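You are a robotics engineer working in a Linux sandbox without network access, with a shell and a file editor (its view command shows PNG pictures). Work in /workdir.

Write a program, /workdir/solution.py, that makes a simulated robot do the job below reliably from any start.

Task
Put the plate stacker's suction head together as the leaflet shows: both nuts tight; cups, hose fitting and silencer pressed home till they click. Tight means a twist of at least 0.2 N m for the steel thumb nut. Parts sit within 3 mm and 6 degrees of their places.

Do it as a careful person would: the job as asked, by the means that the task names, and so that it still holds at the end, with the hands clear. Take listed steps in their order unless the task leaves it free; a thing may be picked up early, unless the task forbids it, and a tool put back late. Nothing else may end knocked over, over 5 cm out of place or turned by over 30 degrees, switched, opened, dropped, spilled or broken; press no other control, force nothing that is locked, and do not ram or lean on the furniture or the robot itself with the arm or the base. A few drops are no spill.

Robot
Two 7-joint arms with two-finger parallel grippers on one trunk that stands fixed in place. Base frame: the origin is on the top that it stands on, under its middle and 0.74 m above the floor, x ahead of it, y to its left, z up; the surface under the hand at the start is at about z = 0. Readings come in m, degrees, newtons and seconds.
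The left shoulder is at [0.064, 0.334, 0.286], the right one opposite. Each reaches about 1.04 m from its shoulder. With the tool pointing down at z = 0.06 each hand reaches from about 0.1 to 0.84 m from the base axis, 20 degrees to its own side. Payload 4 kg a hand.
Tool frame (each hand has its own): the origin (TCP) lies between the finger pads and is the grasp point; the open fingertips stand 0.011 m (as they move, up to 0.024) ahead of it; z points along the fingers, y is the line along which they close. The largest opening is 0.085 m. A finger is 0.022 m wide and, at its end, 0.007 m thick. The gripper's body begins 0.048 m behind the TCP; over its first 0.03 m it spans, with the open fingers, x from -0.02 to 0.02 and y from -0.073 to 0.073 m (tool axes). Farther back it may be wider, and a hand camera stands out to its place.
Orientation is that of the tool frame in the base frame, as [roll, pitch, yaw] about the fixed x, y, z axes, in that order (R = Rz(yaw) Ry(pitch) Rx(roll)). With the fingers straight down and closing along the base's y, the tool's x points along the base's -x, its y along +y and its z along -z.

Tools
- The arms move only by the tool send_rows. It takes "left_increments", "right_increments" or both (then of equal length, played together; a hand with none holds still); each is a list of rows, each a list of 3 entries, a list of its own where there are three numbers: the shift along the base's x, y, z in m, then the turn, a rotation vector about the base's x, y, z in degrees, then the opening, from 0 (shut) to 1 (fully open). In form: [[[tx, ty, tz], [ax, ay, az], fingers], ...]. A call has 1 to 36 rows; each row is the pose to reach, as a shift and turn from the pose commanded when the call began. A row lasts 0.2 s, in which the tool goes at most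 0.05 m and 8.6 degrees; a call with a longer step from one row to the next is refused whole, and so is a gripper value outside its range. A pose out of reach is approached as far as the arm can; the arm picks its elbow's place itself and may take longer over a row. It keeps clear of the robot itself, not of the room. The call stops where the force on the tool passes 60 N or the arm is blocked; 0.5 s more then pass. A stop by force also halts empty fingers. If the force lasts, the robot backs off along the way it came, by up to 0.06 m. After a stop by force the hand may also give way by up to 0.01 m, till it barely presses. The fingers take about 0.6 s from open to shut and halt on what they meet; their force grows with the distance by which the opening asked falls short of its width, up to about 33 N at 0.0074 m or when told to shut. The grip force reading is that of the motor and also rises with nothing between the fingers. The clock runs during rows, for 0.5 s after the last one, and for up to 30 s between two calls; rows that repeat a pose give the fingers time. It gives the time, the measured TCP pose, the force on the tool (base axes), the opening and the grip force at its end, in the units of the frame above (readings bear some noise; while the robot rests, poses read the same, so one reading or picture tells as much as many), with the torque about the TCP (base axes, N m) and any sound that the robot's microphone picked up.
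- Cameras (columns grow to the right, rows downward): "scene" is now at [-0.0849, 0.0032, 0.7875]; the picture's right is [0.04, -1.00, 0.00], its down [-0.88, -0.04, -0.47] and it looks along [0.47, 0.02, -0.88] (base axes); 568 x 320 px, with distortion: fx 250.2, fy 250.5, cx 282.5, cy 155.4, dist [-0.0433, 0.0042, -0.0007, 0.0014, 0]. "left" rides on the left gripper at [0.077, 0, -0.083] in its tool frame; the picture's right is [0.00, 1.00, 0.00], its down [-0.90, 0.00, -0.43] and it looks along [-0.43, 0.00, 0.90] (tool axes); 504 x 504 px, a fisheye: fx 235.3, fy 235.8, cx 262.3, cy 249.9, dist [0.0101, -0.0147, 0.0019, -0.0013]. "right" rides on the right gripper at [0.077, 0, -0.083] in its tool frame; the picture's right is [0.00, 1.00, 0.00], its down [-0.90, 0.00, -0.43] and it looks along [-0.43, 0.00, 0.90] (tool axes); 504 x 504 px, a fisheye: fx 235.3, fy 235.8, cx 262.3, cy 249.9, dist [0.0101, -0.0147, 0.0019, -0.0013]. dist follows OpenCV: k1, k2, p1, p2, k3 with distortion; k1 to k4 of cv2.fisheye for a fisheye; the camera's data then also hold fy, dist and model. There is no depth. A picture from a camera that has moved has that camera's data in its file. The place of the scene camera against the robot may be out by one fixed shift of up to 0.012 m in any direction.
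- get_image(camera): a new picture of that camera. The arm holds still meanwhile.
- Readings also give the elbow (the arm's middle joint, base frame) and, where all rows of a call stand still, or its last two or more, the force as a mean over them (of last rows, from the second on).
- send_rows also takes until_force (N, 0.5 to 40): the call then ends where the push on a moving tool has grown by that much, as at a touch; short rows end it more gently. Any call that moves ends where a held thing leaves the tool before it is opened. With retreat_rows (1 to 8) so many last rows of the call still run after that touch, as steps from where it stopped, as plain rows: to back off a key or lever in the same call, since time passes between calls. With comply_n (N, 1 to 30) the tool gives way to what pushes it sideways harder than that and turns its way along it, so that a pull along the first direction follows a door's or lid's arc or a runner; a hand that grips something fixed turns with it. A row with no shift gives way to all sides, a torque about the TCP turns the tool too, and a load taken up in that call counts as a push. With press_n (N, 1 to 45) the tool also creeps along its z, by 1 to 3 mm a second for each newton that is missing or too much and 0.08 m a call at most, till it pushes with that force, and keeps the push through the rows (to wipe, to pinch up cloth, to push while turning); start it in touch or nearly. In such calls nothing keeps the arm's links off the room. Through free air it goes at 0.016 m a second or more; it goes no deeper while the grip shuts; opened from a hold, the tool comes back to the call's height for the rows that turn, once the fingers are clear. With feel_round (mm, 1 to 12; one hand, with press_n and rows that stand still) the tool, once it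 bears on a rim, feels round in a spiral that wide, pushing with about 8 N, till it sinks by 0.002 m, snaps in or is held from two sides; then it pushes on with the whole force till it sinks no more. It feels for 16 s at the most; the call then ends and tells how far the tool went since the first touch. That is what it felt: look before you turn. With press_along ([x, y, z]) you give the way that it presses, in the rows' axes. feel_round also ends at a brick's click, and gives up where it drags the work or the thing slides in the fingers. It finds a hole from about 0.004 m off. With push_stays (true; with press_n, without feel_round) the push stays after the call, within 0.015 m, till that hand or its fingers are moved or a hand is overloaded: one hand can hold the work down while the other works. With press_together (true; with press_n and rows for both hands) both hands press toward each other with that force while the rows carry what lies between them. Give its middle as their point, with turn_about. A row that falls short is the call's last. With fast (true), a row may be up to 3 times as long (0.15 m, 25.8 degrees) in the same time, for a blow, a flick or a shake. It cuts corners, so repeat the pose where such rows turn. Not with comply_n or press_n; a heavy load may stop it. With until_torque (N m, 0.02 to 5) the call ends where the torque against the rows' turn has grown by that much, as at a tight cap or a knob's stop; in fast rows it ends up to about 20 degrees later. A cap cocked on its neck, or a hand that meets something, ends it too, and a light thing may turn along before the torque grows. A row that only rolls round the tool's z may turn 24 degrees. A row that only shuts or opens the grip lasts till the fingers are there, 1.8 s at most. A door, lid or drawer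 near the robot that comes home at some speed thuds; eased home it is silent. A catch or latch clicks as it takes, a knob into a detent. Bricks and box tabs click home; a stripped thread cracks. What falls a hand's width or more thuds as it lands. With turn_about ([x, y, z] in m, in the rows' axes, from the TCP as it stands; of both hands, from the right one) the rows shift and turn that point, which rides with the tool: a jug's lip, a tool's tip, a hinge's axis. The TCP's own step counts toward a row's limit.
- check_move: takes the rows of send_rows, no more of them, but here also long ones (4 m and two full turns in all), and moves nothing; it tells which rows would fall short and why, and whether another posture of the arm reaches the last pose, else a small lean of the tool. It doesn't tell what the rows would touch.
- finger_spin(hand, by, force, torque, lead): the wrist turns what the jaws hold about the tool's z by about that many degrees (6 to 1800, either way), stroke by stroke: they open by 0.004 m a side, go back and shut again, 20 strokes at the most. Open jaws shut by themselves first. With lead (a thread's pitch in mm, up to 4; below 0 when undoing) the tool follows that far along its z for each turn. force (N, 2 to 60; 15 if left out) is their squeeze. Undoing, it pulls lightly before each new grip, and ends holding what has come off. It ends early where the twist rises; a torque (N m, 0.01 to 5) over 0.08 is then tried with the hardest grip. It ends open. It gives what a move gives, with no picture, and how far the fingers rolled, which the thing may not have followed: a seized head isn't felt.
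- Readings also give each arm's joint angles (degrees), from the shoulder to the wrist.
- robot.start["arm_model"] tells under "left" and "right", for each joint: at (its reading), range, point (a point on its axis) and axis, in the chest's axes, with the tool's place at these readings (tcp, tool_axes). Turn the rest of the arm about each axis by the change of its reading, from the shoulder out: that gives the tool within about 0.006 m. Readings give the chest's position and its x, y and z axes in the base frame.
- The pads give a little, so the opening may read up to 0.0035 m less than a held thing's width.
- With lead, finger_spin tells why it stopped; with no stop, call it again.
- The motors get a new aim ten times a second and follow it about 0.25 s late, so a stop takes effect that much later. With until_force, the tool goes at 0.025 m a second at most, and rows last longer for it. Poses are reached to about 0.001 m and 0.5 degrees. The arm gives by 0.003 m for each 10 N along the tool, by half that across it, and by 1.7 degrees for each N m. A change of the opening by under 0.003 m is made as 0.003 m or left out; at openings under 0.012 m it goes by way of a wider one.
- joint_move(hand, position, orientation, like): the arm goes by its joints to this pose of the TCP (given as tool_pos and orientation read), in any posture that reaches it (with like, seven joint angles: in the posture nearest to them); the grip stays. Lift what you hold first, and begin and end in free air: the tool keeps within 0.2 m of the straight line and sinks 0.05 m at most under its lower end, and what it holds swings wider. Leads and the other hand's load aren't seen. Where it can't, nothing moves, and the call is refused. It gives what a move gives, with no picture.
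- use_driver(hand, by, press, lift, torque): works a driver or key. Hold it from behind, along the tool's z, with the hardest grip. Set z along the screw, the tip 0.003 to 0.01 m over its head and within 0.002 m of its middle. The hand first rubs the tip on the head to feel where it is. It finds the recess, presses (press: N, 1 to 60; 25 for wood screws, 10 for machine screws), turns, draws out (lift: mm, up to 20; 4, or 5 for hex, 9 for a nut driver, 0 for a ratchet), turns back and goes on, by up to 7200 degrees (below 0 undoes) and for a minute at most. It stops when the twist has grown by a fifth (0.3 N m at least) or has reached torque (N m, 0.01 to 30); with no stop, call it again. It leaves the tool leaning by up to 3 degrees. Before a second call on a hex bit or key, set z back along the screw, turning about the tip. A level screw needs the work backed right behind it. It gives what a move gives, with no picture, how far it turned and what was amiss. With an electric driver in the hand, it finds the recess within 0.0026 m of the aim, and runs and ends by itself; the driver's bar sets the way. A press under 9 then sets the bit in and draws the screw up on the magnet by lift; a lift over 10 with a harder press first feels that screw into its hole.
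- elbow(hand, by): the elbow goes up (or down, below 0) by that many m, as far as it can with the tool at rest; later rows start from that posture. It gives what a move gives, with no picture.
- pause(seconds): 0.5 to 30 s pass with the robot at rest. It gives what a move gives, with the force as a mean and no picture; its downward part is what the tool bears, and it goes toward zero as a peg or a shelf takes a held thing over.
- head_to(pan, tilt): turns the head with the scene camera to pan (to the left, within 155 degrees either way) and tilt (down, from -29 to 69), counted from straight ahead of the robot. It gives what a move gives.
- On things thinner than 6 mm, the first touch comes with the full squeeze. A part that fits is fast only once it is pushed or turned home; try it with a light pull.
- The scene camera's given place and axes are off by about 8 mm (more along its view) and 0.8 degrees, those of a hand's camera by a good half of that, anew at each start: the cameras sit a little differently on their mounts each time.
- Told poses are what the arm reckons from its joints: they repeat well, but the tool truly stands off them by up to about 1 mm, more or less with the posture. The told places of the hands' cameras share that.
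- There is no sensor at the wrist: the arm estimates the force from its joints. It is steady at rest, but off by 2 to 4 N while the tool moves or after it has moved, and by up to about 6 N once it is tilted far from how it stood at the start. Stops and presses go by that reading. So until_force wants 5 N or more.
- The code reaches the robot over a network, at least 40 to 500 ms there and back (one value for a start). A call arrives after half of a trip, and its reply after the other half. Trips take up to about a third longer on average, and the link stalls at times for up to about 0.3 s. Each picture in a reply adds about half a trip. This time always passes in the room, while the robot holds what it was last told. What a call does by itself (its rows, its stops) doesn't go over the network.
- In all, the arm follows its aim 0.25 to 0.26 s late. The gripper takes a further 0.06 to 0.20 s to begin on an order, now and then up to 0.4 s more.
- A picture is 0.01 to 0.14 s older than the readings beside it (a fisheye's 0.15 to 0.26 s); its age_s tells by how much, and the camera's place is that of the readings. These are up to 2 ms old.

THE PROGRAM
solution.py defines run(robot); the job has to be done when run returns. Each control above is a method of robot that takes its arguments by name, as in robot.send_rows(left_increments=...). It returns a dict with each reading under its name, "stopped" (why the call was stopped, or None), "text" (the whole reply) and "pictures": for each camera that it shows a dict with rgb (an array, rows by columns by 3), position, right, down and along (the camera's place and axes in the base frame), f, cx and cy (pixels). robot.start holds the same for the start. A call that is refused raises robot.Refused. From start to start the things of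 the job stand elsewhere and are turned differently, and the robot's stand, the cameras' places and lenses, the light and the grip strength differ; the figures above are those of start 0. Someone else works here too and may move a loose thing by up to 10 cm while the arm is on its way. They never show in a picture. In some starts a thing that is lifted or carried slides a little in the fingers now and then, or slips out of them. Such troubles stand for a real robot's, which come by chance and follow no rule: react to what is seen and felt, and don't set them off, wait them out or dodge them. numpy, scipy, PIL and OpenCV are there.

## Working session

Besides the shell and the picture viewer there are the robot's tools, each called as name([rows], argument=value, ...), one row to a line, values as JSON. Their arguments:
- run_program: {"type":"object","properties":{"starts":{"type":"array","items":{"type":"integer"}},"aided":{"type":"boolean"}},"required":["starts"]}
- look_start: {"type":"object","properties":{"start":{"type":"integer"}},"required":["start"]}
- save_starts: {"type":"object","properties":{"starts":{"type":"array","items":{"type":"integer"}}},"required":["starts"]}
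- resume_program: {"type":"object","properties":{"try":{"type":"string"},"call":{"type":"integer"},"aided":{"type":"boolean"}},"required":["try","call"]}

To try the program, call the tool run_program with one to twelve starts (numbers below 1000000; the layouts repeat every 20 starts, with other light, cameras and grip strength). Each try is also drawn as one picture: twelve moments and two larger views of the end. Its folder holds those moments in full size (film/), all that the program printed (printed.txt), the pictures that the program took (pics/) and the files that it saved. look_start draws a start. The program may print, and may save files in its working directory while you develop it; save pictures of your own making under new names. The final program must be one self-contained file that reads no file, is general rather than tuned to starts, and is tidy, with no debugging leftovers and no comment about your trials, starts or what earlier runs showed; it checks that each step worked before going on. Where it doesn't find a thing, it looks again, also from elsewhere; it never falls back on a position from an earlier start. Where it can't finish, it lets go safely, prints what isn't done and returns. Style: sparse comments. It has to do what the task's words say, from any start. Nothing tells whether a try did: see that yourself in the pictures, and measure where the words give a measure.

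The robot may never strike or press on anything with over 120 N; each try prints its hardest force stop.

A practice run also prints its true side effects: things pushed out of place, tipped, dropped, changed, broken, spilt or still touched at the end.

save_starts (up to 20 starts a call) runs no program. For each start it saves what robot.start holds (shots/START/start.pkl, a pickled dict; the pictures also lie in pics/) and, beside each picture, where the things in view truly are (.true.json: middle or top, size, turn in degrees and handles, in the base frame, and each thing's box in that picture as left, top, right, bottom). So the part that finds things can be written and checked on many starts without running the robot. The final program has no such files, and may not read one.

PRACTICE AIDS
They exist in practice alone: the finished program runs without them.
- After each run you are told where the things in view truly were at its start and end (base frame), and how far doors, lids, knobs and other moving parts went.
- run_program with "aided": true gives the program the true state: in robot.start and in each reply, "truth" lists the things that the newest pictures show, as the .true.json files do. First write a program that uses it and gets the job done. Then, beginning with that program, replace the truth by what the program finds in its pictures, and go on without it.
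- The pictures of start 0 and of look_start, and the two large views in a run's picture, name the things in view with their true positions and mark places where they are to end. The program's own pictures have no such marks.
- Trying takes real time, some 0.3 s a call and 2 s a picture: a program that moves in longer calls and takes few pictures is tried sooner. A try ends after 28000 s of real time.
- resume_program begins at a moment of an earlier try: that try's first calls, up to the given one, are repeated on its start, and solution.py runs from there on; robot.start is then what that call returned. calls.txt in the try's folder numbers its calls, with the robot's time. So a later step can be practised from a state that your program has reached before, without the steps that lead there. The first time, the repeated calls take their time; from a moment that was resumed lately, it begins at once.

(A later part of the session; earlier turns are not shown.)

```bash
cd /workdir && cat src/f_arm.py src/g_cell.py
```

```text
# ---------------------------------------------------------------- one arm

class Arm:
    """Poses are in the frame of the measured station; bias leads from the arm's own readings to it.

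    held is the part in the hand, with its pose in the tool's frame.
    """

    def __init__(self, robot, side):
        self.robot, self.side = robot, side
        self.chain = Chain(robot.start['arm_model'][side], np.array(robot.start['chest position']))
        self.outward = np.sign(self.chain.foot[1]) * self.chain.signs[0]
        self.bias = np.zeros(3)
        self.read(robot.start)
        self.aim, self.grip = self.told, 1.0
        self.mount = Pose(CAMERA_AT, (self.told.inv() * camera_pose(robot.start['pictures'][side])).R)
        self.held, self.parked, self.snapped = None, False, False

    def read(self, reply):
        def of(name):
            return reply[f'{self.side}_{name}']
        self.reply = reply
        self.told = Pose(of('tool_pos'), Rotation.from_euler('xyz', of('orientation'), degrees=True).as_matrix())
        self.q = np.radians(of('joint angles'))
        self.width, self.force = of('grip_width'), np.array(of('wrist_force'))

    @property
    def pose(self):
        return self.told.shifted(self.bias)

    @property
    def goal(self):
        return self.aim.shifted(self.bias)

    def call(self, control, aim, **arguments):
        try:
            reply = getattr(self.robot, control)(**arguments)
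        except self.robot.Refused as refusal:
            raise Refusal(f'{control} was refused: {refusal}') from None
        self.read(reply)
        self.parked = False
        self.snapped |= 'snap' in str(reply.get('heard'))
        astray = aim is None or reply['stopped'] or any('out of reach' in key for key in reply)
        self.aim = self.told if astray else aim
        if self.held and (self.width < 0.004 or 'left the tool' in str(reply['stopped'])):
            self.held = None
            raise Trouble('it slipped out of the fingers')
        return reply

    def rows(self, goal, step):
        shift, twist = goal.p - self.goal.p, np.degrees(rotvec(goal.R @ self.aim.R.T))
        n = int(np.clip(np.ceil(max(np.linalg.norm(shift) / step, np.linalg.norm(twist) / 6)), 1, 30))
        return [[(shift * k / n).tolist(), (twist * k / n).tolist(), self.grip] for k in range(1, n + 1)]

    def line(self, goal, step=0.025, hold=0, **options):
        rows = self.rows(goal, step)
        aim = None if 'press_n' in options else goal.shifted(-self.bias)
        return self.call('send_rows', aim, **{f'{self.side}_increments': rows + rows[-1:] * hold}, **options)

    def descend(self, goal, force=8, step=0.003):
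        """Goes on till it bears on something; returns how far above the goal that was."""
        self.line(goal, step, until_force=force)
        return self.pose.p[2] - goal.p[2]

    def press(self, force):
        return self.line(self.goal, hold=4, press_n=force, press_along=[0, 0, -1])

    def rise(self, height):
        return self.line(self.goal.shifted(height * EZ), 0.012)

    def set_width(self, width):
        self.grip = float(np.clip(width / 0.085, 0, 1))
        return self.line(self.goal)

    def swing(self, q):
        pose = self.chain.pose(q)
        orientation = Rotation.from_matrix(pose.R).as_euler('xyz', degrees=True)
        return self.call('joint_move', pose, hand=self.side, position=pose.p.tolist(), orientation=orientation.tolist(),
                         like=np.degrees(q).tolist())

    def column(self):
        return rod(self.chain.foot * (1, 1, 0), self.chain.foot + 0.175 * EZ, 0.047, pad=0.004)

    def upright(self):
        """The room that the upper arm takes when it is parked."""
        return rod(self.chain.foot + 0.1 * EZ, self.chain.foot + 0.56 * EZ, 0.062)

    def shapes(self):
        points = self.chain.forward(self.q[None])[0][0]
        return [self.column(), rod(points[1], points[3], 0.058), rod(points[3], points[5], 0.055),
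                rod(points[5], self.pose((0, 0, -0.1)), 0.048), block((-40, 100), (-75, 75), (-170, 24)).placed(self.pose)]

    def spheres(self, width=None):
        points, radii = gripper_spheres(self.width if width is None else width)
        extra = self.held.surface(0.012) if self.held else np.zeros((0, 3))
        return np.vstack([points, extra]), np.r_[radii, np.zeros(len(extra))]


# ---------------------------------------------------------------- moving about the station

SWIVELS = (0, 25, -25, 50, -50, 75, -75)


def stack(poses):
    return np.array([pose.p for pose in poses]), np.array([pose.R for pose in poses])


def spread_out(points, p, R):
    return points @ R.transpose(0, 2, 1) + p[:, None]


def between(a, b, step, joints=7):
    return np.linspace(a, b, int(np.abs(b - a)[:joints].max() / step) + 2)


class Cell:
    """Both arms, what stands around them, and moves that keep clear of it."""

    def __init__(self, robot):
        self.robot = robot
        self.arms = [Arm(robot, 'left'), Arm(robot, 'right')]
        self.station = self.plate = None
        self.fixtures = POST + UNSEEN
        self.leaflet, self.shadow = [], []
        self.parts, self.views, self.failed = [], [], []

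    def other(self, arm):
        return self.arms[arm is self.arms[0]]

    def scenery(self, but=()):
        return self.fixtures + self.leaflet + self.shadow + [s for part in self.parts if part not in but for s in part.shapes()]

    def obstacles(self, arm, but=()):
        rival = self.other(arm)
        return self.scenery(but) + [rival.column(), rival.upright()]

    def loose(self, kind=None):
        return [part for part in self.parts if not part.fixed and kind in (None, part.kind)]

    def observe(self, view):
        """Brings the list of loose parts up to date with a new picture."""
        appraise(view, self.scenery(self.loose()))
        self.views = [view] + self.views[:19]
        for part in self.loose():
            gain = verdict(view, part)
            far = np.linalg.norm(part.middle - view.cam.p) / part.range
            if gain is not None and (gain < -0.3 or (not part.sure and far < (1.1 if gain < 0.8 else 0.9))):
                self.parts.remove(part)
                if gain > -1.5:
                    self.recognise(unit(part.middle - view.cam.p), next(k for k in ALIKE if part.kind in k))
        for ray, area, shares in blobs(view, self.loose()):
            self.recognise(ray, likely_kinds(area, shares))
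        return view

    def recognise(self, ray, kinds):
        kinds = [kind for kind in kinds if sum(part.sure for part in self.parts if part.kind is kind) < STOCK[kind]]
        part = identify(self.views, ray, kinds, self.scenery(self.loose()), self.loose())
        if part and (verdict(self.views[0], part) or 0) > 0.8:
            if all(shape.distance(part.middle) > 0.002 for other in self.parts for shape in other.shapes()):
                self.parts.append(part)

    def limb_gap(self, arm, q, shapes):
        points = arm.chain.forward(q)[0]
        return clearance(shapes + [BEHIND_POST], *limb_spheres(points), enough=0.06)

    def postures(self, arm, poses, rises, near=None):
        """For each pose the best joint angles at the last of the rises above it, and their cost."""
        chain, (p, R) = arm.chain, stack(poses)
        q, good = chain.postures(p, R, SWIVELS)
        n = q.shape[1]
        q, good, p, R = q.reshape(-1, 7), good.ravel(), np.repeat(p, n, 0), np.repeat(R, n, 0)
        good &= q[:, 0] * arm.outward > np.radians(-80)
        cost = np.where(good, 0.5 * np.abs(q[:, 2]) + 0.15 * np.abs(q[:, 4]) + 0.3 * (q[:, 5] < 0), np.inf)
        shapes = self.fixtures + self.leaflet + [self.other(arm).column(), self.other(arm).upright()]
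        for rise in (0, *rises):
            i = np.flatnonzero(np.isfinite(cost) & (chain.margins(q).min(1) > 0))
            if not len(i):
                return q[::n], np.full(len(poses), np.inf)
            q[i], reached = chain.track(q[i], p[i] + rise * EZ, R[i])
            margin, gap = chain.margins(q[i]), self.limb_gap(arm, q[i], shapes)
            penalty = (np.maximum(1 - margin / (25, 15, 25, 10, 25, 15, 25), 0) ** 2).sum(1) + (0.06 - gap) * 10
            good = reached & (margin > (6, 6, 6, 1.5, 6, 4, 6)).all(1) & (gap > 0.01)
            cost, before = np.full(len(q), np.inf), cost
            cost[i] = np.where(good, before[i] + penalty / (1 + len(rises)), np.inf)
        cost += 0.12 * np.abs(q - (arm.q if near is None else near)).max(1)
        best = cost.reshape(-1, n).argmin(1) + n * np.arange(len(poses))
        return q[best], cost[best]

    def gaps(self, arm, q):
        """How far the arm and its load stay from all else in each of the postures."""
        points, _, R = arm.chain.forward(q)
        shapes = self.scenery() + self.other(arm).shapes()
        local, radii = arm.spheres()
        hand = clearance(shapes + [arm.column()], spread_out(local, points[:, -1], R), radii)
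        return np.minimum(hand, self.limb_gap(arm, q, shapes))

    def detours(self, arm, q):
        """Postures around q through which a way may lead: higher up, tucked in and swung aside."""
        chain, rises = arm.chain, np.array([0.05, 0.12, 0.22])[:, None]
        pose = chain.pose(q)
        higher = chain.track(np.tile(q, (3, 1)), pose.p + rises * EZ, np.tile(pose.R, (3, 1, 1)), 6)[0]
        tucked = np.r_[q[0], np.radians([-5, 0, 95, 0, 90]), q[6]]
        swung = [p + np.radians([pan, 0, 0, 0, 0, 0, 0]) for p in (*higher, tucked) for pan in (0, 20, -20, 50, -50)]
        swung = np.clip(swung, chain.low + 0.04, chain.high - 0.04)
        return swung[self.gaps(arm, swung) > 0.012]

    def waypoints(self, arm, goal):
        """The shortest clear way to a posture, in pieces that the robot will not bend much."""
        nodes = np.vstack([arm.q, goal, self.detours(arm, arm.q), self.detours(arm, goal)])
        lengths = np.linalg.norm((nodes[:, None] - nodes) * (1, 1, 1, 1, 0.5, 0.5, 0.3), axis=-1) + 0.2
        needs = np.minimum(self.gaps(arm, nodes) - 0.002, 0.02)

        @functools.cache
        def clear(i, k):
            return self.gaps(arm, between(nodes[i], nodes[k], 0.04)).min() >= min(needs[i], max(needs[k], 0))

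        while True:
            before, way = dijkstra(lengths, indices=0, return_predecessors=True)[1], [1]
            if before[1] < 0:
                raise Trouble(f'there is no clear way for the {arm.side} arm')
            while way[0]:
                way.insert(0, before[way[0]])
            blocked = next((leg for leg in zip(way, way[1:]) if not clear(*leg)), None)
            if not blocked:
                return [q for i, k in zip(way, way[1:]) for q in between(nodes[i], nodes[k], 1.1, 6)[1:]]
            lengths[blocked] = np.inf

    def travel(self, arm, goal):
        """Goes by the joints to a posture in free air, after the other arm has made way."""
        if not self.other(arm).parked:
            self.park(self.other(arm))
        self.follow(arm, goal)

    def follow(self, arm, goal):
        """Where the robot refuses a joint move, a piece of the same way is gone in rows."""
        for _ in range(10):
            try:
                for q in self.waypoints(arm, goal):
                    if arm.swing(q)['stopped']:
                        raise Trouble(arm.reply['stopped'])
                return
            except Refusal:
                far = np.abs(q - arm.q).max()
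                if arm.line(arm.chain.pose(arm.q + (q - arm.q) * min(1, 0.3 / far)), 0.015)['stopped']:
                    raise Trouble(arm.reply['stopped']) from None
                if far < 0.3 and np.allclose(q, goal):
                    return
        raise Trouble(f'the {arm.side} arm does not get there')

    def park(self, arm):
        self.follow(arm, np.r_[np.radians([85 * arm.outward, 0, 0, 100, 0, 80]), np.clip(arm.q[6], -2.6, 2.6)])
        arm.parked = True

    def look(self, arm):
        """A picture from the arm's camera at rest."""
        picture = self.robot.get_image(camera=arm.side)['pictures'][arm.side]
        own = [s.placed(arm.pose) for s in sum(gripper_shapes(arm.width), [])]
        body = own + [arm.column()] + self.other(arm).shapes()
        return View(picture, arm.pose * arm.mount, arm.pose, arm.width, body)

    def vantage(self, arm, point, distance, avoid=()):
        """A posture from which the camera sees the point well, from another side than the places to avoid."""
        poses, costs = [], []
        for yaw, tilt, aside in itertools.product(range(0, 360, 30), (-25, -10, 5, 20), (0.0, 0.35)):
            R = attitude(yaw, tilt)
            ray = R @ turn(aside * EY) @ arm.mount.axis
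            poses.append(Pose(point - distance * ray - R @ arm.mount.p, R))
            same = sum(max(0.0, 1 - angle(ray, point - place) / 30) for place in avoid)
            costs.append((angle(ray, -EZ) / 40) ** 2 + 0.3 * aside + abs(tilt) / 150 + 2 * same)
        p, R = stack(poses)
        shapes = self.obstacles(arm) + [arm.column()]
        local, radii = arm.spheres(0.085)
        free = clearance(shapes, spread_out(local, p, R), radii) > 0.02
        back = unit(p + R @ arm.mount.p - point)
        blocked = sum(np.any([s.hit(point + 0.02 * d + 0.012 * EZ, back) < distance for s in self.fixtures + shapes[-6:]], 0)
                      for d in (EX, -EX, EY, -EY))
        q, cost = self.postures(arm, poses, ())
        cost = np.where(free, cost + costs + 0.4 * blocked, np.inf)
        return q[cost.argmin()], cost.min()

    def look_at(self, point, distance, avoid=()):
        options = [(*self.vantage(arm, point, distance, avoid), arm) for arm in self.arms if not arm.held]
        for q, cost, arm in sorted(options, key=lambda option: option[1] + 0.5 * option[2].parked):
            if np.isfinite(cost):
                with contextlib.suppress(Trouble):
                    self.travel(arm, q)
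                    if arm.width < 0.08:
                        arm.set_width(0.085)
                    return self.observe(self.look(arm))
        return None

    def find_station(self):
        """Finds the blue fixture plate roughly with the scene camera."""
        self.park(self.arms[1])
        self.park(self.arms[0])
        for pan in (None, 0, 35, -35):
            if pan is not None:
                self.robot.head_to(pan=pan, tilt=62)
            picture = self.robot.get_image(camera='scene')['pictures']['scene']
            pose = rough_station(View(picture, camera_pose(picture)))
            if pose:
                return self.set_station(pose)
        raise Trouble('the fixture was not found')

    def set_station(self, pose):
        self.station = pose
        self.fixtures = POST + [s.placed(pose) for s in FIXTURES]
        self.leaflet = leaflet_shapes(pose * Pose((0.24, 0, 0)), spare=0.04)

    def calibrate(self, arm, first):
        """Measures from turned views of the bar how the camera sits on the hand, and where the bar is for this arm."""
        views = []
        side = np.sign(arm.chain.foot[1])
        for yaw, y, z, tilt in ((0, 0.0, 0.13, 0), (90, 0.0, 0.15, 0), (180, 0.0, 0.13, 0), (150, 0.02, 0.17, -15)):
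            poses = [self.station * Pose((0, y * side + dy, z), attitude(yaw * s, tilt)) for s in (1, -1) for dy in (0, -0.05 * side)]
            q, cost = self.postures(arm, poses, ())
            if np.isfinite(cost.min()):
                self.travel(arm, q[(cost + (0, 0.5, 0, 0.5)).argmin()])
                arm.set_width(0.085)
                views.append(self.look(arm))
        if len(views) < 3:
            raise Trouble('the bar is out of reach')
        mount, bar, share = fit_mount(views, arm.mount, self.station)
        if share < 0.6:
            raise Trouble('the bar does not show as expected')
        arm.mount = mount
        if first:
            self.set_station(Pose(bar.p * (1, 1, 0), bar.R))
        arm.bias = arm.bias + self.station.p - bar.p
        for view in views:
            view.cam = view.tool.shifted(self.station.p - bar.p) * mount
        return views

    def survey(self):
        self.find_station()
        views = [view for arm in self.arms for view in self.calibrate(arm, arm is self.arms[0])]
        leaflet = find_leaflet([appraise(view, self.fixtures) for view in views], self.station)
        if leaflet:
            self.leaflet = leaflet_shapes(leaflet)
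        self.parts = [Part(STEM, self.station * Pose(place), True) for place in STEM_RACK]
        self.plate = Part(PLATE, self.station * PLATE_REST, True)
        self.plate.fixed = True
        self.parts.append(self.plate)
        self.shadow = [PLATE_SHADOW.placed(self.station)]
        for view in views:
            self.observe(view)

    def failures(self, part):
        return sum(np.linalg.norm((pose.p - part.middle)[:2]) < 0.05 for pose in self.failed)

    def search(self, kind, near):
        """Looks over the table, from near outward and then again from other sides, till a likely part of the kind shows."""
        spots = self.station(np.array(list(itertools.product((-0.3, -0.14, 0.0, 0.15, 0.3), np.linspace(-0.5, 0.5, 6), [0]))))
        spots = sorted([near * (1, 1, 0), *spots], key=lambda spot: np.linalg.norm(spot - near))
        places = collections.defaultdict(list)
        for distance, (i, spot) in itertools.product((0.27, 0.22), enumerate(spots)):
            if any(self.failures(part) % 5 < 4 for part in self.loose(kind)):
                return
            view = self.look_at(spot, distance, places[i])
            if view:
                places[i].append(view.cam.p)
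```

```bash
cd /workdir && cat src/h_planner.py
```

```text
# ---------------------------------------------------------------- choosing how to take a part and set it down

HOVER = 0.05


class Stance:
    """One way to have the tool at a part: the part's pose, the tool's, the opening, and the posture above it."""

    def __init__(self, part, tool, opening, cost):
        self.part, self.tool, self.opening, self.cost, self.q = part, tool, opening, cost, None


class Plan:
    """Its aim is to seat the part, to stage it on the table or to drag it; onward is the cost of what remains."""

    def __init__(self, aim, arm, grasp, pick, place):
        self.aim, self.arm, self.grasp, self.pick, self.place, self.onward = aim, arm, grasp, pick, place, 20.0
        self.cost = grasp.cost + pick.cost + place.cost + 0.4 * arm.parked


def rolled(kind, pose):
    """The poses that a part's symmetry makes equal; on a lying part some have their y axis level."""
    if kind is not PLATE:
        y = unit(np.cross(EZ, pose.axis)) if abs(pose.axis[2]) < 0.97 else unit(np.cross(pose.axis, EX))
        pose = Pose(pose.p, np.column_stack([np.cross(y, pose.axis), y, pose.axis]))
    return [pose * Pose(R=about_z(roll)) for roll in kind.rolls]


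def verticals(poses):
    return np.array([np.r_[pose.R[2], pose.p[2]] for pose in poses]).reshape(-1, 4)


def leanings(ups, grasp):
    """The cost of the hand's lean for each of the part's verticals; inf where it leans too far or meets the table."""
    _, y, z = (ups[:, :3] @ grasp.tool.R).T
    low = (ups[:, :3] @ grasp.corners.T).min(1) + ups[:, 3]
    return np.where((z < -0.45) & (np.abs(y) < 0.3) & (low > 0.0009), 1.5 * (1 + z) + 4 * np.abs(y), np.inf)


def free_stances(grasp, poses, shapes, margins=(0.0,), shift=None):
    """Those of the part's poses at which the hand, open by a margin, can come down from above and go on by shift."""
    leans = leanings(verticals(poses), grasp)
    pairs, best = [(poses[i], poses[i] * grasp.tool) for i in np.flatnonzero(np.isfinite(leans))], {}
    way = [rise * EZ for rise in (0, 0.006, 0.016, 0.03, HOVER)]
    way += [] if shift is None else [*np.linspace(0.2 * shift, shift, 5), shift + 0.02 * EZ, shift + HOVER * EZ]
    for rank, margin in enumerate(margins if pairs else ()):
        opening = min(0.085, grasp.width + 2 * margin)
        local, radii = gripper_spheres(opening)
        p, R = stack([tool for _, tool in pairs])
        points = spread_out(local, p, R)
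        raised = [s for s in shapes if s.skin != TABLE]
        gaps = np.array([clearance(raised, points + offset, radii + 0.003 * (radii > 0.01), 0.012) for offset in way])
        for i in np.flatnonzero((gaps.min(0) > 0.0009) & ((points[..., 2] - radii).min(1) > 0.0007)):
            cost = 1.5 * (1 - min(gaps[1:, i].min() / 0.007, 1)) ** 2 + 0.4 * rank + leans[np.isfinite(leans)][i]
            if i not in best or cost < best[i].cost:
                best[i] = Stance(*pairs[i], opening, cost)
    return list(best.values())


def best_stance(cell, arm, stances, rise, near=None):
    if not stances:
        return None
    p, R = stack([s.tool for s in stances])
    local, radii = gripper_spheres(stances[0].opening)
    points = spread_out(local[radii > 0], p, R)
    columns = [a.column() for a in cell.arms] + [cell.other(arm).upright()]
    gaps = np.minimum(*(clearance(columns, points + up * EZ, radii[radii > 0]) for up in (0, rise)))
    q, cost = cell.postures(arm, [s.tool for s in stances], (rise / 2, rise), near)
    cost = np.where(gaps > 0.004, cost + [s.cost for s in stances] + 30 * (0.03 - gaps), np.inf)
    for failed in cell.failed:
        cost += 1.5 * (np.linalg.norm(p - failed.p, axis=1) < 0.03) * ((R * failed.R).sum((1, 2)) > 2.7)
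    i = cost.argmin()
    if not np.isfinite(cost[i]):
        return None
    chosen = Stance(stances[i].part, stances[i].tool, stances[i].opening, cost[i])
    chosen.q = q[i]
    return chosen


def best_hand(cell, stances):
    options = [(arm, stance) for arm in cell.arms for stance in [best_stance(cell, arm, stances, HOVER)] if stance]
    return min(options, key=lambda option: option[1].cost + option[0].parked, default=(None, None))


def free_spots(cell, part, toward):
    """Places on the table with room around them, the handiest first and well apart from each other."""
    room = part.kind.size + 0.06
    spots = cell.station(grid(0.45, 0.025))
    shapes = [s for s in cell.scenery([part]) if s.skin != TABLE] + [arm.column() for arm in cell.arms]
    gaps = clearance(shapes, spots[:, None] + 0.008 * EZ, enough=room)
    reach = np.array([np.abs(np.linalg.norm((spots - arm.chain.foot)[:, :2], axis=1) - 0.45) for arm in cell.arms])
    cost = 8 * (room - gaps) + np.maximum(reach - 0.12, 0).sum(0) + 0.5 * np.linalg.norm(spots - toward, axis=1)
    cost[(gaps < room - 0.04) | (TABLE_TOP.distance(cell.station.local(spots) - 0.05 * EZ) > -0.049)] = np.inf
    while np.isfinite(cost.min()):
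        spot = spots[cost.argmin()]
        cost[np.linalg.norm(spots - spot, axis=1) < 0.1] = np.inf
        yield spot


class Planner:
    """Ways to bring one part somewhere with one hand, from where it is or from any of the given poses."""

    def __init__(self, cell, part, poses=None):
        self.cell, self.part, self.kind, self.shapes = cell, part, part.kind, cell.scenery([part])
        self.starts = [start for pose in poses or [part.pose] for start in rolled(part.kind, pose)]
        self.picks = functools.cache(self.picks)

    def picks(self, grasp):
        stances = free_stances(grasp, self.starts, self.shapes, (0.007, 0.004, 0.002))
        return [(arm, pick) for arm in self.cell.arms for pick in [best_stance(self.cell, arm, stances, HOVER)] if pick]

    def plan(self, aim, choices, goals, rise=HOVER):
        """The cheapest way to one of the goal poses, coming down from rise above it. A few of each list of grasps are tried."""
        ends, least, plans = [pose for goal in goals for pose in rolled(self.kind, goal)], {}, []
        sides = verticals(self.starts), verticals(ends)
        for grasps in choices:
            costs = ((g, g.cost + sum(leanings(ups, g).min(initial=np.inf) for ups in sides)) for g in grasps)
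            least.update(itertools.islice((entry for entry in costs if np.isfinite(entry[1])), 0, 5, 2))
        for grasp in sorted(least, key=least.get):
            if len(plans) > 9 or any(plan.cost < least[grasp] + 0.8 for plan in plans):
                break
            poses = [pose.shifted(grasp.short * EZ) for pose in ends]
            places = free_stances(grasp, poses, self.shapes, (0.003,)) if self.picks(grasp) else []
            for arm, pick in self.picks(grasp) if places else ():
                place = best_stance(self.cell, arm, places, rise, pick.q)
                plans += [Plan(aim, arm, grasp, pick, place)] if place else []
        return min(plans, key=lambda plan: plan.cost, default=None)

    def seating(self, seat):
        return self.plan('seat', self.kind.seating_grasps(), [self.cell.station * seat.pose], seat.rise)

    def setting_down(self, goals):
        return self.plan('stage', self.kind.staging_grasps(), goals)

    def staging(self, seat):
        """A plan that sets the part down on the table where and how it is best seated from, or else stood up from."""
        spots = list(itertools.islice(free_spots(self.cell, self.part, self.cell.station(seat.pose.p)), 7))
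        plans, (upright, lying) = [], self.kind.steady_rests()
        topples = self.part.pose.axis[2] < -0.7 and self.kind is not NUT
        let_go = [self.kind.tipped(rest) for rest in lying] if topples else lying
        for rests, goals in ((upright, upright), (lying, let_go)):
            anyhow = self.setting_down([goal.shifted(spot) for goal in goals for spot in spots[:3]])
            for spot in spots if anyhow else ():
                there = Planner(self.cell, self.part, [rest.shifted(spot) for rest in rests])
                onward = there.seating(seat) or rests is lying and there.setting_down([rest.shifted(spot) for rest in upright])
                if not onward:
                    continue
                i = np.argmax([rest.axis @ onward.pick.part.axis for rest in rests])
                plan = self.setting_down([goals[i].shifted(spot)])
                if plan:
                    plan.onward = onward.cost + 4 * (onward.aim == 'stage')
                    plans.append(plan)
                    if plan.onward < 4 or len(plans) > 2:
                        return min(plans, key=lambda plan: plan.onward + 0.5 * plan.cost)
        return min(plans, key=lambda plan: plan.onward + 0.5 * plan.cost, default=anyhow)

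    def ways_out(self):
        """Level shifts that keep the part off everything, first those that leave it the most room."""
        points = self.part.surface(0.005)
        shapes = [s for s in self.shapes if top_of(s) > points[:, 2].min() + 0.003] + [arm.column() for arm in self.cell.arms]
        shifts = np.array([far * about_z(yaw) @ EX for far in (0.02, 0.04, 0.065) for yaw in range(0, 360, 15)])
        gaps = np.array([clearance(shapes, points + share * shifts[:, None], enough=0.05) for share in np.linspace(0, 1, 9)])
        ends = self.cell.station.local(self.part.middle + shifts) * (1, 1, 0) - 0.04 * EZ
        free = (gaps.min(0) > min(gaps[0, 0], 0) - 0.001) & (TABLE_TOP.distance(ends) < -0.039)
        return [shifts[i] for i in np.argsort(0.1 * np.linalg.norm(shifts, axis=1) - gaps[-1]) if free[i]]

    def dragging(self):
        """A plan that draws the part into the open with the shut fingertips on its top."""
        body, heights = self.part.shapes(), np.arange(0.003, self.kind.length, 0.005)
        above = self.part.pose(heights[:, None] * EZ) * (1, 1, 0) + EZ
        tops = {tuple(np.round(p - (min(s.hit(p, -EZ) for s in body) - 0.0012) * EZ, 4)) for p in above}
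        poses = [Pose(top, about_z(yaw)) for top in tops for yaw in range(0, 360, 15)]
        for shift, tilt in itertools.product(self.ways_out()[:12], (0, 25, -25, 45)):
            grasp = Grasp(tool_at(attitude(0, tilt), 0.0, 0.0, -11 * np.sign(tilt), 0), 0.0)
            stances = free_stances(grasp, [s.part for s in free_stances(grasp, poses, body)], self.shapes, shift=shift)
            for stance in stances:
                stance.cost += 30 * np.linalg.norm(stance.part.p - self.part.middle)
            arm, pick = best_hand(self.cell, stances)
            if pick:
                return Plan('drag', arm, grasp, pick, Stance(self.part.pose.shifted(shift), pick.tool.shifted(shift), 0.0, 0.0))
        return None

    def best(self, seat):
        direct = self.seating(seat)
        staged = None if direct and direct.cost < 5.5 and not self.part.askew else self.staging(seat)
        if direct and not (staged and (self.part.askew or staged.onward + 1.2 < direct.cost)):
            return direct
        return staged or self.dragging()
```

```bash
cd /workdir && cat src/i_steps.py
```

```text
# ---------------------------------------------------------------- the steps of the leaflet

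class Seat:
    """Where a part goes, in the station's frame.

    Its foot passes the height rim, comes to rest at stop when it is lowered, and is at home at foot.
    """

    def __init__(self, kind, place, rim, foot, stop=None):
        self.kind, self.home = kind, Pose((*place, foot), about_z(90))
        self.pose = Pose((*place, stop or foot), about_z(90))
        self.depth = rim - self.pose.p[2]
        self.rise = self.depth + 0.03


SEATS = [
    Seat(FILTER, (0, 0), BAR_TOP, 0.028),
    *[Seat(BUSH, place, BAR_TOP, 0.029) for place in BORES],
    *[Seat(STEM, place, 0.061, 0.035) for place in BORES],
    Seat(PLATE, (0, 0), 0.1, PLATE_SEAT),
    *[Seat(NUT, place, STUD_TOP, PLATE_TOP, 0.08) for place in STUDS],
    *[Seat(CUP, place, 0.1, 0.091) for place in BORES],
    Seat(FITTING, AIR_IN, BAR_TOP, 0.0395),
    Seat(SILENCER, EXHAUST, BAR_TOP, 0.0395),
]
CLICKING = (CUP, FITTING, SILENCER)
PITCH = 1.25
TWIST = 0.45
PLAY = 0.0035
TRIES = 20
PROBES = sorted(((1.4 * (a + b % 2 / 2) * MM, 1.2 * b * MM) for a in range(-4, 5) for b in range(-2, 3)),
                key=lambda probe: np.hypot(probe[0] / 2, probe[1]))[1:25]


class Job(Cell):
    """Takes the parts to their seats one by one, and sorts out what goes wrong on the way."""

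    def __init__(self, robot):
        super().__init__(robot)
        self.taken_at, self.attempt, self.doubt = None, Pose(), False

    def begin(self):
        for _ in range(3):
            try:
                return self.survey()
            except Trouble as trouble:
                print(f'survey: {trouble}')
                self.recover()
        raise Trouble('the station could not be measured')

    def fit(self, seat):
        near, self.failed, self.doubt = self.station(seat.pose.p), [], False
        if seat.kind is PLATE:
            self.plate.fixed, self.shadow = False, []
        for _ in range(TRIES):
            try:
                plan = self.approach(seat, near)
                near = plan.place.part.p
                if plan.aim == 'drag':
                    self.drag(plan)
                    continue
                self.grip(plan, seat.kind)
                if plan.aim == 'seat':
                    return self.insert(plan, seat)
                self.set_down(plan.arm, plan.place)
                self.doubt = False
            except Trouble as trouble:
                print(f'{seat.kind.name}: {trouble}')
                self.failed.append(self.attempt)
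                near = next((arm.pose.p for arm in self.arms if not arm.parked), near)
                self.recover()
                if self.dropped_in(seat, near):
                    return None
        raise Trouble(f'the {seat.kind.name} could not be fitted')

    def recover(self):
        """Lifts the hand clear and puts back what it still holds."""
        self.views = []
        for arm in self.arms:
            with contextlib.suppress(Trouble):
                if not arm.parked:
                    arm.rise(0.04)
                if arm.held:
                    self.set_down(arm, self.taken_at)
            with contextlib.suppress(Trouble):
                if arm.held:
                    arm.descend(arm.goal.shifted(-arm.goal.p[2] * EZ), 6)
                    self.release(arm, arm.width + 0.008 + 2 * arm.held.kind.give)

    def dropped_in(self, seat, near):
        """Looks over the place of a mishap; where the part is in its seat all the same, it is finished there."""
        part = Part(seat.kind, self.station * seat.home, True)
        view = self.look_at(near * (1, 1, 0), 0.25)
        if view and np.linalg.norm((near - part.middle)[:2]) < 0.06:
            heights = np.arange(0, seat.pose.p[2] - seat.home.p[2] + 0.001, 0.0035)
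            if any(shows_at(view, Part(seat.kind, part.pose.shifted(z * EZ)), self.scenery(self.loose())) for z in heights):
                self.parts = [p for p in self.parts if p.fixed or np.linalg.norm((p.middle - part.middle)[:2]) > 0.012]
                with contextlib.suppress(Trouble):
                    if seat.kind is NUT:
                        self.retighten(part)
                    self.push_home(part)
        return part.fixed

    def choose(self, seat, near):
        """A part for the seat and a plan for it. After a mishap, or where it seems out of reach, it gets a second look."""
        self.attempt = Pose()
        self.search(seat.kind, near)
        for part in sorted(self.loose(seat.kind), key=lambda part: self.failures(part) // 2 + np.linalg.norm(part.middle - self.station.p)):
            self.attempt = Pose(part.middle)
            plan = None if self.failed and not part.sure else Planner(self, part).best(seat)
            if not plan:
                self.look_at(part.middle, 0.2, [view.cam.p for view in self.views[:2]])
                part = self.measured(seat.kind, part.middle)
                plan = Planner(self, part).best(seat)
            if plan:
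                return plan, part
            self.parts.remove(part)
        raise Trouble('none was found that can be taken')

    def measured(self, kind, place):
        part = min(self.loose(kind), key=lambda part: np.linalg.norm(part.middle - place), default=None)
        if not part or np.linalg.norm(part.middle - place) > 0.025:
            raise Trouble('it is not where it was seen')
        measure(self.views, part, [other for other in self.loose() if other is not part], self.scenery([part]))
        part.askew |= self.doubt
        return part

    def hover(self, arm, stance):
        self.attempt = stance.tool
        if not arm.held and arm.width > stance.opening + 0.003:
            arm.set_width(stance.opening)
        self.travel(arm, stance.q)
        if not arm.held and arm.width < stance.opening - 0.001:
            arm.set_width(stance.opening)

    def approach(self, seat, near):
        """Goes over a part, measures it from close by and plans anew."""
        plan, part = self.choose(seat, near)
        for _ in range(3):
            arm = plan.arm
            self.hover(arm, plan.pick)
            self.observe(self.look(arm))
            part = self.measured(seat.kind, part.middle)
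            plan = Planner(self, part).best(seat)
            if not plan:
                self.parts.remove(part)
                raise Trouble('there is no way to take it')
            if plan.arm is arm and np.abs(plan.pick.q - arm.q).max() < 0.6:
                break
        self.hover(plan.arm, plan.pick)
        self.parts.remove(part)
        return plan

    def drag(self, plan):
        arm, start, end = plan.arm, plan.pick.tool, plan.place.tool
        arm.line(start.shifted(0.03 * EZ), 0.012)
        if abs(arm.descend(start.shifted(-0.007 * EZ)) - 0.005) > 0.004:
            raise Trouble('the fingertips did not meet its top')
        end = Pose(np.r_[end.p[:2], arm.pose.p[2] - 0.0015], end.R)
        arm.line(end.shifted((start.p - end.p) * (1, 1, 0)))
        arm.line(end, 0.004, until_force=25)
        arm.rise(HOVER)
        self.views = []

    def grip(self, plan, kind):
        arm, stance, grasp = plan.arm, plan.pick, plan.grasp
        arm.line(stance.tool.shifted(0.03 * EZ), 0.012)
        if arm.descend(stance.tool, 10) > 0.002:
            raise Trouble('the fingers met something on the way down')
        arm.line(stance.tool, hold=1)
        arm.set_width(0)
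        if not 0.75 * grasp.width - 0.002 - kind.give < arm.width < grasp.width + 0.003:
            arm.set_width(stance.opening)
            raise Trouble('the fingers did not close on it')
        arm.held, self.taken_at = Part(kind, grasp.tool.inv()), stance
        arm.rise(HOVER)

    def release(self, arm, opening):
        arm.held = None
        arm.set_width(opening)
        arm.rise(HOVER)

    def set_down(self, arm, stance):
        part = Part(arm.held.kind, stance.tool * arm.held.pose, arm.held.sure)
        self.hover(arm, stance)
        arm.line(stance.tool.shifted(0.03 * EZ), 0.012)
        arm.descend(stance.tool.shifted(-0.002 * EZ), 6)
        self.release(arm, stance.opening)
        self.parts.append(part)
        self.views = []

    def insert(self, plan, seat):
        arm, kind, short = plan.arm, seat.kind, plan.grasp.short
        self.hover(arm, plan.place)
        view = self.look(arm)
        view.robot += [shape.placed(arm.pose) for shape in arm.held.shapes()]
        tool = plan.place.tool.shifted(bar_offset(view, self.station, self.scenery()))
        arm.snapped = False
        left = self.lower(arm, tool, seat.depth - short)
        for force in (12, 18, 24, 30) if kind in CLICKING and not short else ():
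            if not arm.snapped:
                arm.press(force)
        if kind is NUT:
            self.tighten(arm)
        self.release(arm, plan.place.opening)
        part = Part(kind, self.station * seat.home, True)
        seen = shows_at(self.look(arm), part, self.scenery())
        if seen and (arm.snapped if kind in CLICKING else left < PLAY):
            part.fixed = True
            self.parts.append(part)
        else:
            self.push_home(part, arm.snapped)

    def lower(self, arm, tool, depth):
        """Lowers the held part; where it bears early it is lifted and tried a little aside. Returns what is left of the way."""
        kind, across = arm.held.kind, unit(tool.R[:, 1] * (1, 1, 0))
        beyond = 0.0055 if kind is NUT else 0.002
        spot = centre = tool.shifted(-beyond * EZ)
        arm.line(tool.shifted((depth + 0.012) * EZ), 0.01, hold=1)
        left, lowest, probes = arm.descend(spot) - beyond, depth, PROBES
        while left > PLAY and not arm.snapped and (kind is PLATE or depth - left < 0.008):
            if left < lowest - 0.004:
                centre, lowest, probes = spot, left, PROBES
            arm.rise(0.003 if probes else depth)
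            if not probes:
                self.doubt = True
                raise Trouble('it did not go in')
            (a, b), *probes = probes
            spot = centre.shifted(a * np.cross(across, EZ) + b * across)
            arm.line(Pose(np.r_[spot.p[:2], arm.goal.p[2]], tool.R), hold=1)
            left = arm.descend(spot, step=0.0015) - beyond
        if left < -PLAY:
            arm.rise(depth + 0.01)
            arm.held = Part(kind, arm.held.pose * Pose(kind.length * EZ, DOWN), True)
            raise Trouble('it is upside down and finds no thread')
        return 0.0 if arm.snapped else left

    def tighten(self, arm):
        """Spins the nut down till the twist has risen twice running. The hand creeps, so it is set back between calls."""
        place, rises = arm.pose.p - 0.001 * EZ, 0
        arm.held = None
        for _ in range(12):
            reply = arm.call('finger_spin', None, hand=arm.side, by=720, lead=PITCH, torque=TWIST)
            rises = rises + 1 if 'twist' in str(reply['stopped']) else 0
            arm.set_width(NUT.width + 0.012)
            if rises == 2:
                return
            place[2] = max(PLATE_TOP + 0.0055 + fingertip(NUT.width), place[2] - abs(reply['fingers rolled']) / 360 * PITCH * MM)
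            arm.line(Pose(place, turn(np.cross(arm.pose.axis, -EZ)) @ arm.pose.R), 0.004)
        raise Trouble('it does not get tight')

    def retighten(self, part):
        arm, stance = self.over(part, Grasp(tool_at(attitude(), 0.006, NUT.width, 0, 0), NUT.width), 0.006)
        if arm.descend(stance.tool) > 0.002:
            raise Trouble('the fingers met something on the way down')
        self.tighten(arm)
        arm.rise(HOVER)

    def over(self, part, grasp, margin):
        """Brings a hand close over a part in its seat."""
        arm, stance = best_hand(self, free_stances(grasp, rolled(part.kind, part.pose), self.scenery(), (margin,)))
        if not stance:
            raise Trouble('its top is out of reach')
        self.hover(arm, stance)
        arm.line(stance.tool.shifted(0.03 * EZ), 0.012)
        return arm, stance

    def push_home(self, part, clicked=False):
        """Presses on the top of a part in its seat with the shut fingers, and feels whether it is at its height."""
        arm, stance = self.over(part, Grasp(tool_at(attitude(), part.kind.length, 0.0, 0, 0), 0.0), 0.0)
        arm.snapped = clicked or part.kind not in CLICKING
        height = arm.descend(stance.tool.shifted(-0.006 * EZ)) - 0.006
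        for force in (14, 22, 30, 38):
            if -PLAY < height and (not arm.snapped or height > 0.002 and force < 20):
                arm.press(force)
                height = arm.pose.p[2] - stance.tool.p[2]
        arm.rise(HOVER + max(0.0, -height))
        if height < -PLAY:
            raise Trouble('it is not in its seat')
        self.parts.append(part)
        if height > 0.0025 or not arm.snapped and height > 0.0008:
            part.pose = part.pose.shifted(height * EZ)
            raise Trouble('it does not go home')
        part.fixed = True


def run(robot):
    job, left = Job(robot), list(SEATS)
    try:
        job.begin()
        while left:
            job.fit(left[0])
            left.pop(0)
    except Trouble as trouble:
        print(f'Stopped: {trouble}.')
        job.recover()
    for arm in job.arms:
        with contextlib.suppress(Trouble):
            job.park(arm)
    print('Not done: ' + ', '.join(seat.kind.name for seat in left) + '.' if left else 'The suction head is assembled.')
```

```bash
cd /workdir && cat dev/t_ex.py dev/cs.py dev/cases.py; ls -la /tmp/ex_*.p /tmp/cases | head -80; sed -n 100,153p src/d_camera.py
```

```text
"""Dumps features of all hypotheses per case."""
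import sys; sys.path.insert(0,'/workdir/dev')
from cs import *
import solution as S
out=[]; part_i,parts_n=int(sys.argv[1]),int(sys.argv[2]); pat=sys.argv[3] if len(sys.argv)>3 else '*'
for i,f in enumerate(sorted(glob.glob(f'/tmp/cases/{pat}.pkl'))):
    if i%parts_n!=part_i: continue
    g=pickle.load(open(f,'rb')); g['id']=f[11:-4]; kind=K[g['name']]
    if g['plain'] and kind is NUT and i%4>1: continue
    t0=time.time(); job,views=setup(g); fx=job.scenery(job.loose()); others=job.loose(); views=views[:3]
    for v in views: appraise(v,fx,True)
    taken={v:covered(v,others) for v in views}
    gs=rests_along(views[0],unit(g['c']+(0.002,-0.002,0)-views[0].cam.p),[kind],fx,taken)
    if not gs: print(g['id'],'none'); continue
    for p in gs: settle(views,p,taken)
    gs+=unrested(views,gs[0],taken); H=[]
    for p in gs:
        pre=(float(support(views,kind,p.pose,np.zeros((1,3)),taken)[0]),np.mean([sharpness(v,p) for v in views]))
        spread=np.r_[.002,.002,.002,np.radians([4,4,4])] if p.askew else np.r_[.002,.002,.0004,np.radians([.5,.5,4 if abs(p.pose.axis[2])<.95 or kind is PLATE else .5])]
        share=refine(views,p,spread,job.scenery())
        H.append(dict(free=p.askew,tilt=angle(p.pose.axis,EZ),err=(p.middle-g['c'])*1e3,pre=pre,share=share,sharp=np.mean([sharpness(v,p) for v in views]),
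            col=float(support(views,kind,p.pose,np.zeros((1,3)),taken)[0]),gap=clearance([s for s in job.scenery()],p.surface(0.004)[None])[0]*1e3,axis=p.pose.axis,
            area=sum(len(paint(v,kind,p.pose)[0]) for v in views)))
    out.append(dict(id=g['id'],run=g['run'],name=g['name'],tilt=g['tilt'],local=g['local'],H=H,n=len(views),t=time.time()-t0))
pickle.dump(out,open(f'/tmp/ex_{part_i}.p','wb'))
import sys,glob; sys.path.insert(0,'/workdir/dev')
from kp import *
def cases(test=lambda g: True, pat='*'):
    for f in sorted(glob.glob(f'/tmp/cases/{pat}.pkl')):
        g=pickle.load(open(f,'rb')); g['id']=f[11:-4]
        if test(g): yield g
def setup(g):
    k=g['ks'][0]; job=job_of(g['run'],k); job.parts=[p for p in job.parts if p.fixed and np.linalg.norm(p.middle-g['c'])>0.008 or not p.fixed and np.linalg.norm(p.middle-g['c'])>0.03]
    return job,[view_of(k) for k in g['ks']]
"""Collects (run, kind, centre, tilt, pics) for parts at rest; pickles small copies of the views."""
import sys,glob; sys.path.insert(0,'/workdir/dev')
from kp import *
out=[]; rng=np.random.default_rng(0)
for f in sorted(glob.glob(f'/workdir/runs/{sys.argv[1]}_start*/keep.pkl')):
    run=f.split('/')[-2]; ks=keep(run); groups=[]
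    for n,k in ks.items():
        if n<10 or not k['truth'] or k['held']: continue
        w=view_of(k); st=Pose(*k['station'])
        for t in k['truth']:
            name=t['name'].replace('steel ',''); c=np.array(t['centre'])
            if name not in K or np.linalg.norm(c-w.cam.p)>0.29 or not w.inside(w.project(c),30) or not w.in_sight(c[None],[])[0]: continue
            if any(f and nm==name and np.linalg.norm(Pose(p,R)(K[nm].length/2*EZ)-c)<0.008 for nm,p,R,f in k['parts']): continue
            g=next((g for g in groups if g['name']==name and np.linalg.norm(g['c']-c)<0.0018 and abs(g['tilt']-t['tilt'])<5 and abs(g['yaw']-t['yaw'])<8),None)
            if not g: g=dict(run=run,name=name,c=c,tilt=t['tilt'],yaw=t['yaw'],pics=[],local=st.local(c)); groups.append(g)
            g['pics'].append(n)
    for g in groups:
        kind=K[g['name']]; l=g['local']
        plain=g['tilt']<2 and (abs(l[2]-kind.length/2)<0.002 or (abs(l[1])>0.2 and abs(l[1])<0.36 and -0.05<l[0]<0.11))
        if len(g['pics'])<2 or plain and (kind not in (NUT,FILTER) or len(g['pics'])<3): continue
        chosen=[]
        def ray(n): return unit(g['c']-ks[n]['cam'][0])
        for _ in range(4):
            rest=[n for n in g['pics'] if n not in chosen]
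            if rest: chosen.append(min(rest,key=lambda n: np.linalg.norm(g['c']-ks[n]['cam'][0])+0.15*sum(max(0,1-angle(ray(n),ray(m))/25) for m in chosen)))
        g['plain']=plain; g['ks']=[ks[n] for n in chosen]; g['pics']=chosen; out.append(g)
    del ks
for i,g in enumerate(out): pickle.dump(g,open(f'/tmp/cases/{sys.argv[1]}_{i:03d}.pkl','wb'))
print(collections.Counter((g['name'],'plain' if g['plain'] else int(round(g['tilt']/30)*30)) for g in out))
-rw-r--r-- 1 agent agent 157047 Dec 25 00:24 /tmp/ex_0.p
-rw-r--r-- 1 agent agent 156804 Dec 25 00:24 /tmp/ex_1.p

/tmp/cases:
total 407604
drwxr-xr-x 2 agent agent    4096 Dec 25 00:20 .
drwxrwxrwt 5 root  root     4096 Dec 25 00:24 ..
-rw-r--r-- 1 agent agent 3083114 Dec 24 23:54 020_000.pkl
-rw-r--r-- 1 agent agent 3083435 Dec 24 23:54 020_001.pkl
-rw-r--r-- 1 agent agent 2311856 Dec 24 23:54 020_002.pkl
-rw-r--r-- 1 agent agent 3083622 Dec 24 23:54 020_003.pkl
-rw-r--r-- 1 agent agent 3082700 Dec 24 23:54 020_004.pkl
-rw-r--r-- 1 agent agent 3083167 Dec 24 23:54 020_005.pkl
-rw-r--r-- 1 agent agent 3083948 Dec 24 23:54 020_006.pkl
-rw-r--r-- 1 agent agent 3084006 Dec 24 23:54 020_007.pkl
-rw-r--r-- 1 agent agent 3082710 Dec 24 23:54 020_008.pkl
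-rw-r--r-- 1 agent agent 3083145 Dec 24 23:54 020_009.pkl
-rw-r--r-- 1 agent agent 3082318 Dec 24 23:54 020_010.pkl
-rw-r--r-- 1 agent agent 1542513 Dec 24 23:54 020_011.pkl
-rw-r--r-- 1 agent agent 2312351 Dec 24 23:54 020_012.pkl
-rw-r--r-- 1 agent agent 3082826 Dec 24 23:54 020_013.pkl
-rw-r--r-- 1 agent agent 1542356 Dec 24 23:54 020_014.pkl
-rw-r--r-- 1 agent agent 3082807 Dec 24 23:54 020_015.pkl
-rw-r--r-- 1 agent agent 1542356 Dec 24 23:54 020_016.pkl
-rw-r--r-- 1 agent agent 3081771 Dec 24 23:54 020_017.pkl
-rw-r--r-- 1 agent agent 1542356 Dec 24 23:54 020_018.pkl
-rw-r--r-- 1 agent agent 2314237 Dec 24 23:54 020_019.pkl
-rw-r--r-- 1 agent agent 3083266 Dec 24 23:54 020_020.pkl
-rw-r--r-- 1 agent agent 2313740 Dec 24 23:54 020_021.pkl
-rw-r--r-- 1 agent agent 3083191 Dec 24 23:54 020_022.pkl
-rw-r--r-- 1 agent agent 3082606 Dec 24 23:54 020_023.pkl
-rw-r--r-- 1 agent agent 3084334 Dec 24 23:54 020_024.pkl
-rw-r--r-- 1 agent agent 3081793 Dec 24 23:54 020_025.pkl
-rw-r--r-- 1 agent agent 3082112 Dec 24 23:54 020_026.pkl
-rw-r--r-- 1 agent agent 3083158 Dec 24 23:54 020_027.pkl
-rw-r--r-- 1 agent agent 3083010 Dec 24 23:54 020_028.pkl
-rw-r--r-- 1 agent agent 3083955 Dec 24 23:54 020_029.pkl
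-rw-r--r-- 1 agent agent 3082590 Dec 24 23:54 020_030.pkl
-rw-r--r-- 1 agent agent 3081082 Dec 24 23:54 020_031.pkl
-rw-r--r-- 1 agent agent 2311404 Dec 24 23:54 020_032.pkl
-rw-r--r-- 1 agent agent 3082332 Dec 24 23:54 020_033.pkl
-rw-r--r-- 1 agent agent 1541614 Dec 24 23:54 020_034.pkl
-rw-r--r-- 1 agent agent 3081994 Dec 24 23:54 020_035.pkl
-rw-r--r-- 1 agent agent 3082158 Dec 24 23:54 020_036.pkl
-rw-r--r-- 1 agent agent 3081722 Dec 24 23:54 020_037.pkl
-rw-r--r-- 1 agent agent 1542415 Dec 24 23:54 020_038.pkl
-rw-r--r-- 1 agent agent 3081863 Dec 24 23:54 020_039.pkl
-rw-r--r-- 1 agent agent 1542938 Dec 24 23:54 020_040.pkl
-rw-r--r-- 1 agent agent 3082110 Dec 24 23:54 020_041.pkl
-rw-r--r-- 1 agent agent 3081454 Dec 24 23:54 021_000.pkl
-rw-r--r-- 1 agent agent 3082294 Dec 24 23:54 021_001.pkl
-rw-r--r-- 1 agent agent 3082011 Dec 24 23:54 021_002.pkl
-rw-r--r-- 1 agent agent 3082019 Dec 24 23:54 021_003.pkl
-rw-r--r-- 1 agent agent 3082176 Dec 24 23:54 021_004.pkl
-rw-r--r-- 1 agent agent 2312349 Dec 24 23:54 021_005.pkl
-rw-r--r-- 1 agent agent 3084377 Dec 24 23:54 021_006.pkl
-rw-r--r-- 1 agent agent 2311889 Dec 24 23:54 021_007.pkl
-rw-r--r-- 1 agent agent 3083153 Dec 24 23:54 021_008.pkl
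-rw-r--r-- 1 agent agent 2312382 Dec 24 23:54 021_009.pkl
-rw-r--r-- 1 agent agent 1542573 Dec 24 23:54 021_010.pkl
-rw-r--r-- 1 agent agent 2312240 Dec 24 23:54 021_011.pkl
-rw-r--r-- 1 agent agent 1542578 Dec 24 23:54 021_012.pkl
-rw-r--r-- 1 agent agent 3083161 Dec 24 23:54 021_013.pkl
-rw-r--r-- 1 agent agent 2312312 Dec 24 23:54 021_014.pkl
-rw-r--r-- 1 agent agent 2312246 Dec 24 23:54 021_015.pkl
-rw-r--r-- 1 agent agent 1542581 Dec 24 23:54 021_016.pkl
-rw-r--r-- 1 agent agent 2312246 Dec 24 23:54 021_017.pkl
-rw-r--r-- 1 agent agent 1542581 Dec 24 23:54 021_018.pkl
-rw-r--r-- 1 agent agent 2312410 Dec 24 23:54 021_019.pkl
-rw-r--r-- 1 agent agent 3081869 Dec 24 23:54 021_020.pkl
-rw-r--r-- 1 agent agent 3082191 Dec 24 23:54 021_021.pkl
-rw-r--r-- 1 agent agent 3081948 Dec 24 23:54 021_022.pkl
-rw-r--r-- 1 agent agent 3082968 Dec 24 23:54 021_023.pkl
-rw-r--r-- 1 agent agent 3081916 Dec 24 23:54 021_024.pkl
-rw-r--r-- 1 agent agent 3082680 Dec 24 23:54 021_025.pkl
-rw-r--r-- 1 agent agent 3083662 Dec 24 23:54 021_026.pkl
-rw-r--r-- 1 agent agent 3082644 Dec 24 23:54 021_027.pkl
-rw-r--r-- 1 agent agent 2312278 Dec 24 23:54 021_028.pkl
-rw-r--r-- 1 agent agent 3084029 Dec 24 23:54 021_029.pkl
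-rw-r--r-- 1 agent agent 2311834 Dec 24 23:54 021_030.pkl
def rectangle(hx, hy, z, spacing=0.008):
    corners = np.array([(-hx, -hy, z), (hx, -hy, z), (hx, hy, z), (-hx, hy, z)])
    return [stroke(a, b, int(np.linalg.norm(b - a) / spacing)) for a, b in zip(corners, np.roll(corners, -1, 0))]


def joined(curves):
    return np.vstack([c[0] for c in curves]), np.vstack([c[1] for c in curves])


def bar_outline(bores=True):
    curves = rectangle(0.03175, 0.135, BAR_TOP) + rectangle(0.052, 0.15, 0.0078, 0.012)
    curves += [circle((x, y, BAR_TOP), 0.00525, 16) for x, y in (AIR_IN, EXHAUST)]
    if bores:
        curves += [circle((0, 0, BAR_TOP), 0.0114, 28)] + [circle((x, y, BAR_TOP), 0.00837, 20) for x, y in BORES]
    return joined(curves)


def fit_edges(views, place, outlines, start, spread, reaches=(3, 2, 1.5), prior=None):
    """Fits parameters so that the outlines fall on the pictures' edges.

    place(v, i) gives the outline's pose and the camera's pose for view i, outlines(v, i) its visible points and
    tangents. spread holds the parameters' standard deviations about prior. Returns them and the share that fits.
    """
    v, spread = np.array(start, float), np.array(spread, float)
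    prior = v.copy() if prior is None else prior
    share = 0.0
    for reach in reaches:
        matches, total = [], 0
        for i, view in enumerate(views):
            pose, cam = place(v, i)
            points, tangents = outlines(v, i)
            if len(points):
                seen = view.cam * cam.inv() * pose
                uv, normal, found = view.edges(seen(points), tangents @ seen.R.T, reach)
                matches.append((i, points[found], uv[found], normal[found]))
                total += len(points)
        if sum(len(m[1]) for m in matches) < 8:
            return v, 0.0

        def misses(u):
            gaps = []
            for i, points, uv, normal in matches:
                pose, cam = place(u, i)
                gaps.append(((views[i].project(pose(points), cam) - uv) * normal).sum(1))
            return np.concatenate(gaps)

        scale = max(0.35, reach / 4)
        for _ in range(3):
            r = misses(v)
            J = np.column_stack([(misses(v + 1e-6 * e) - r) / 1e-6 for e in np.eye(len(v))])
            weight = 1 / (1 + (r / scale) ** 2) / 0.7 ** 2
            v = v - np.linalg.solve((J.T * weight) @ J + np.diag(spread ** -2), (J.T * weight) @ r + (v - prior) / spread ** 2)
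        share = (np.abs(misses(v)) < 0.8).sum() / total
    return v, share
```

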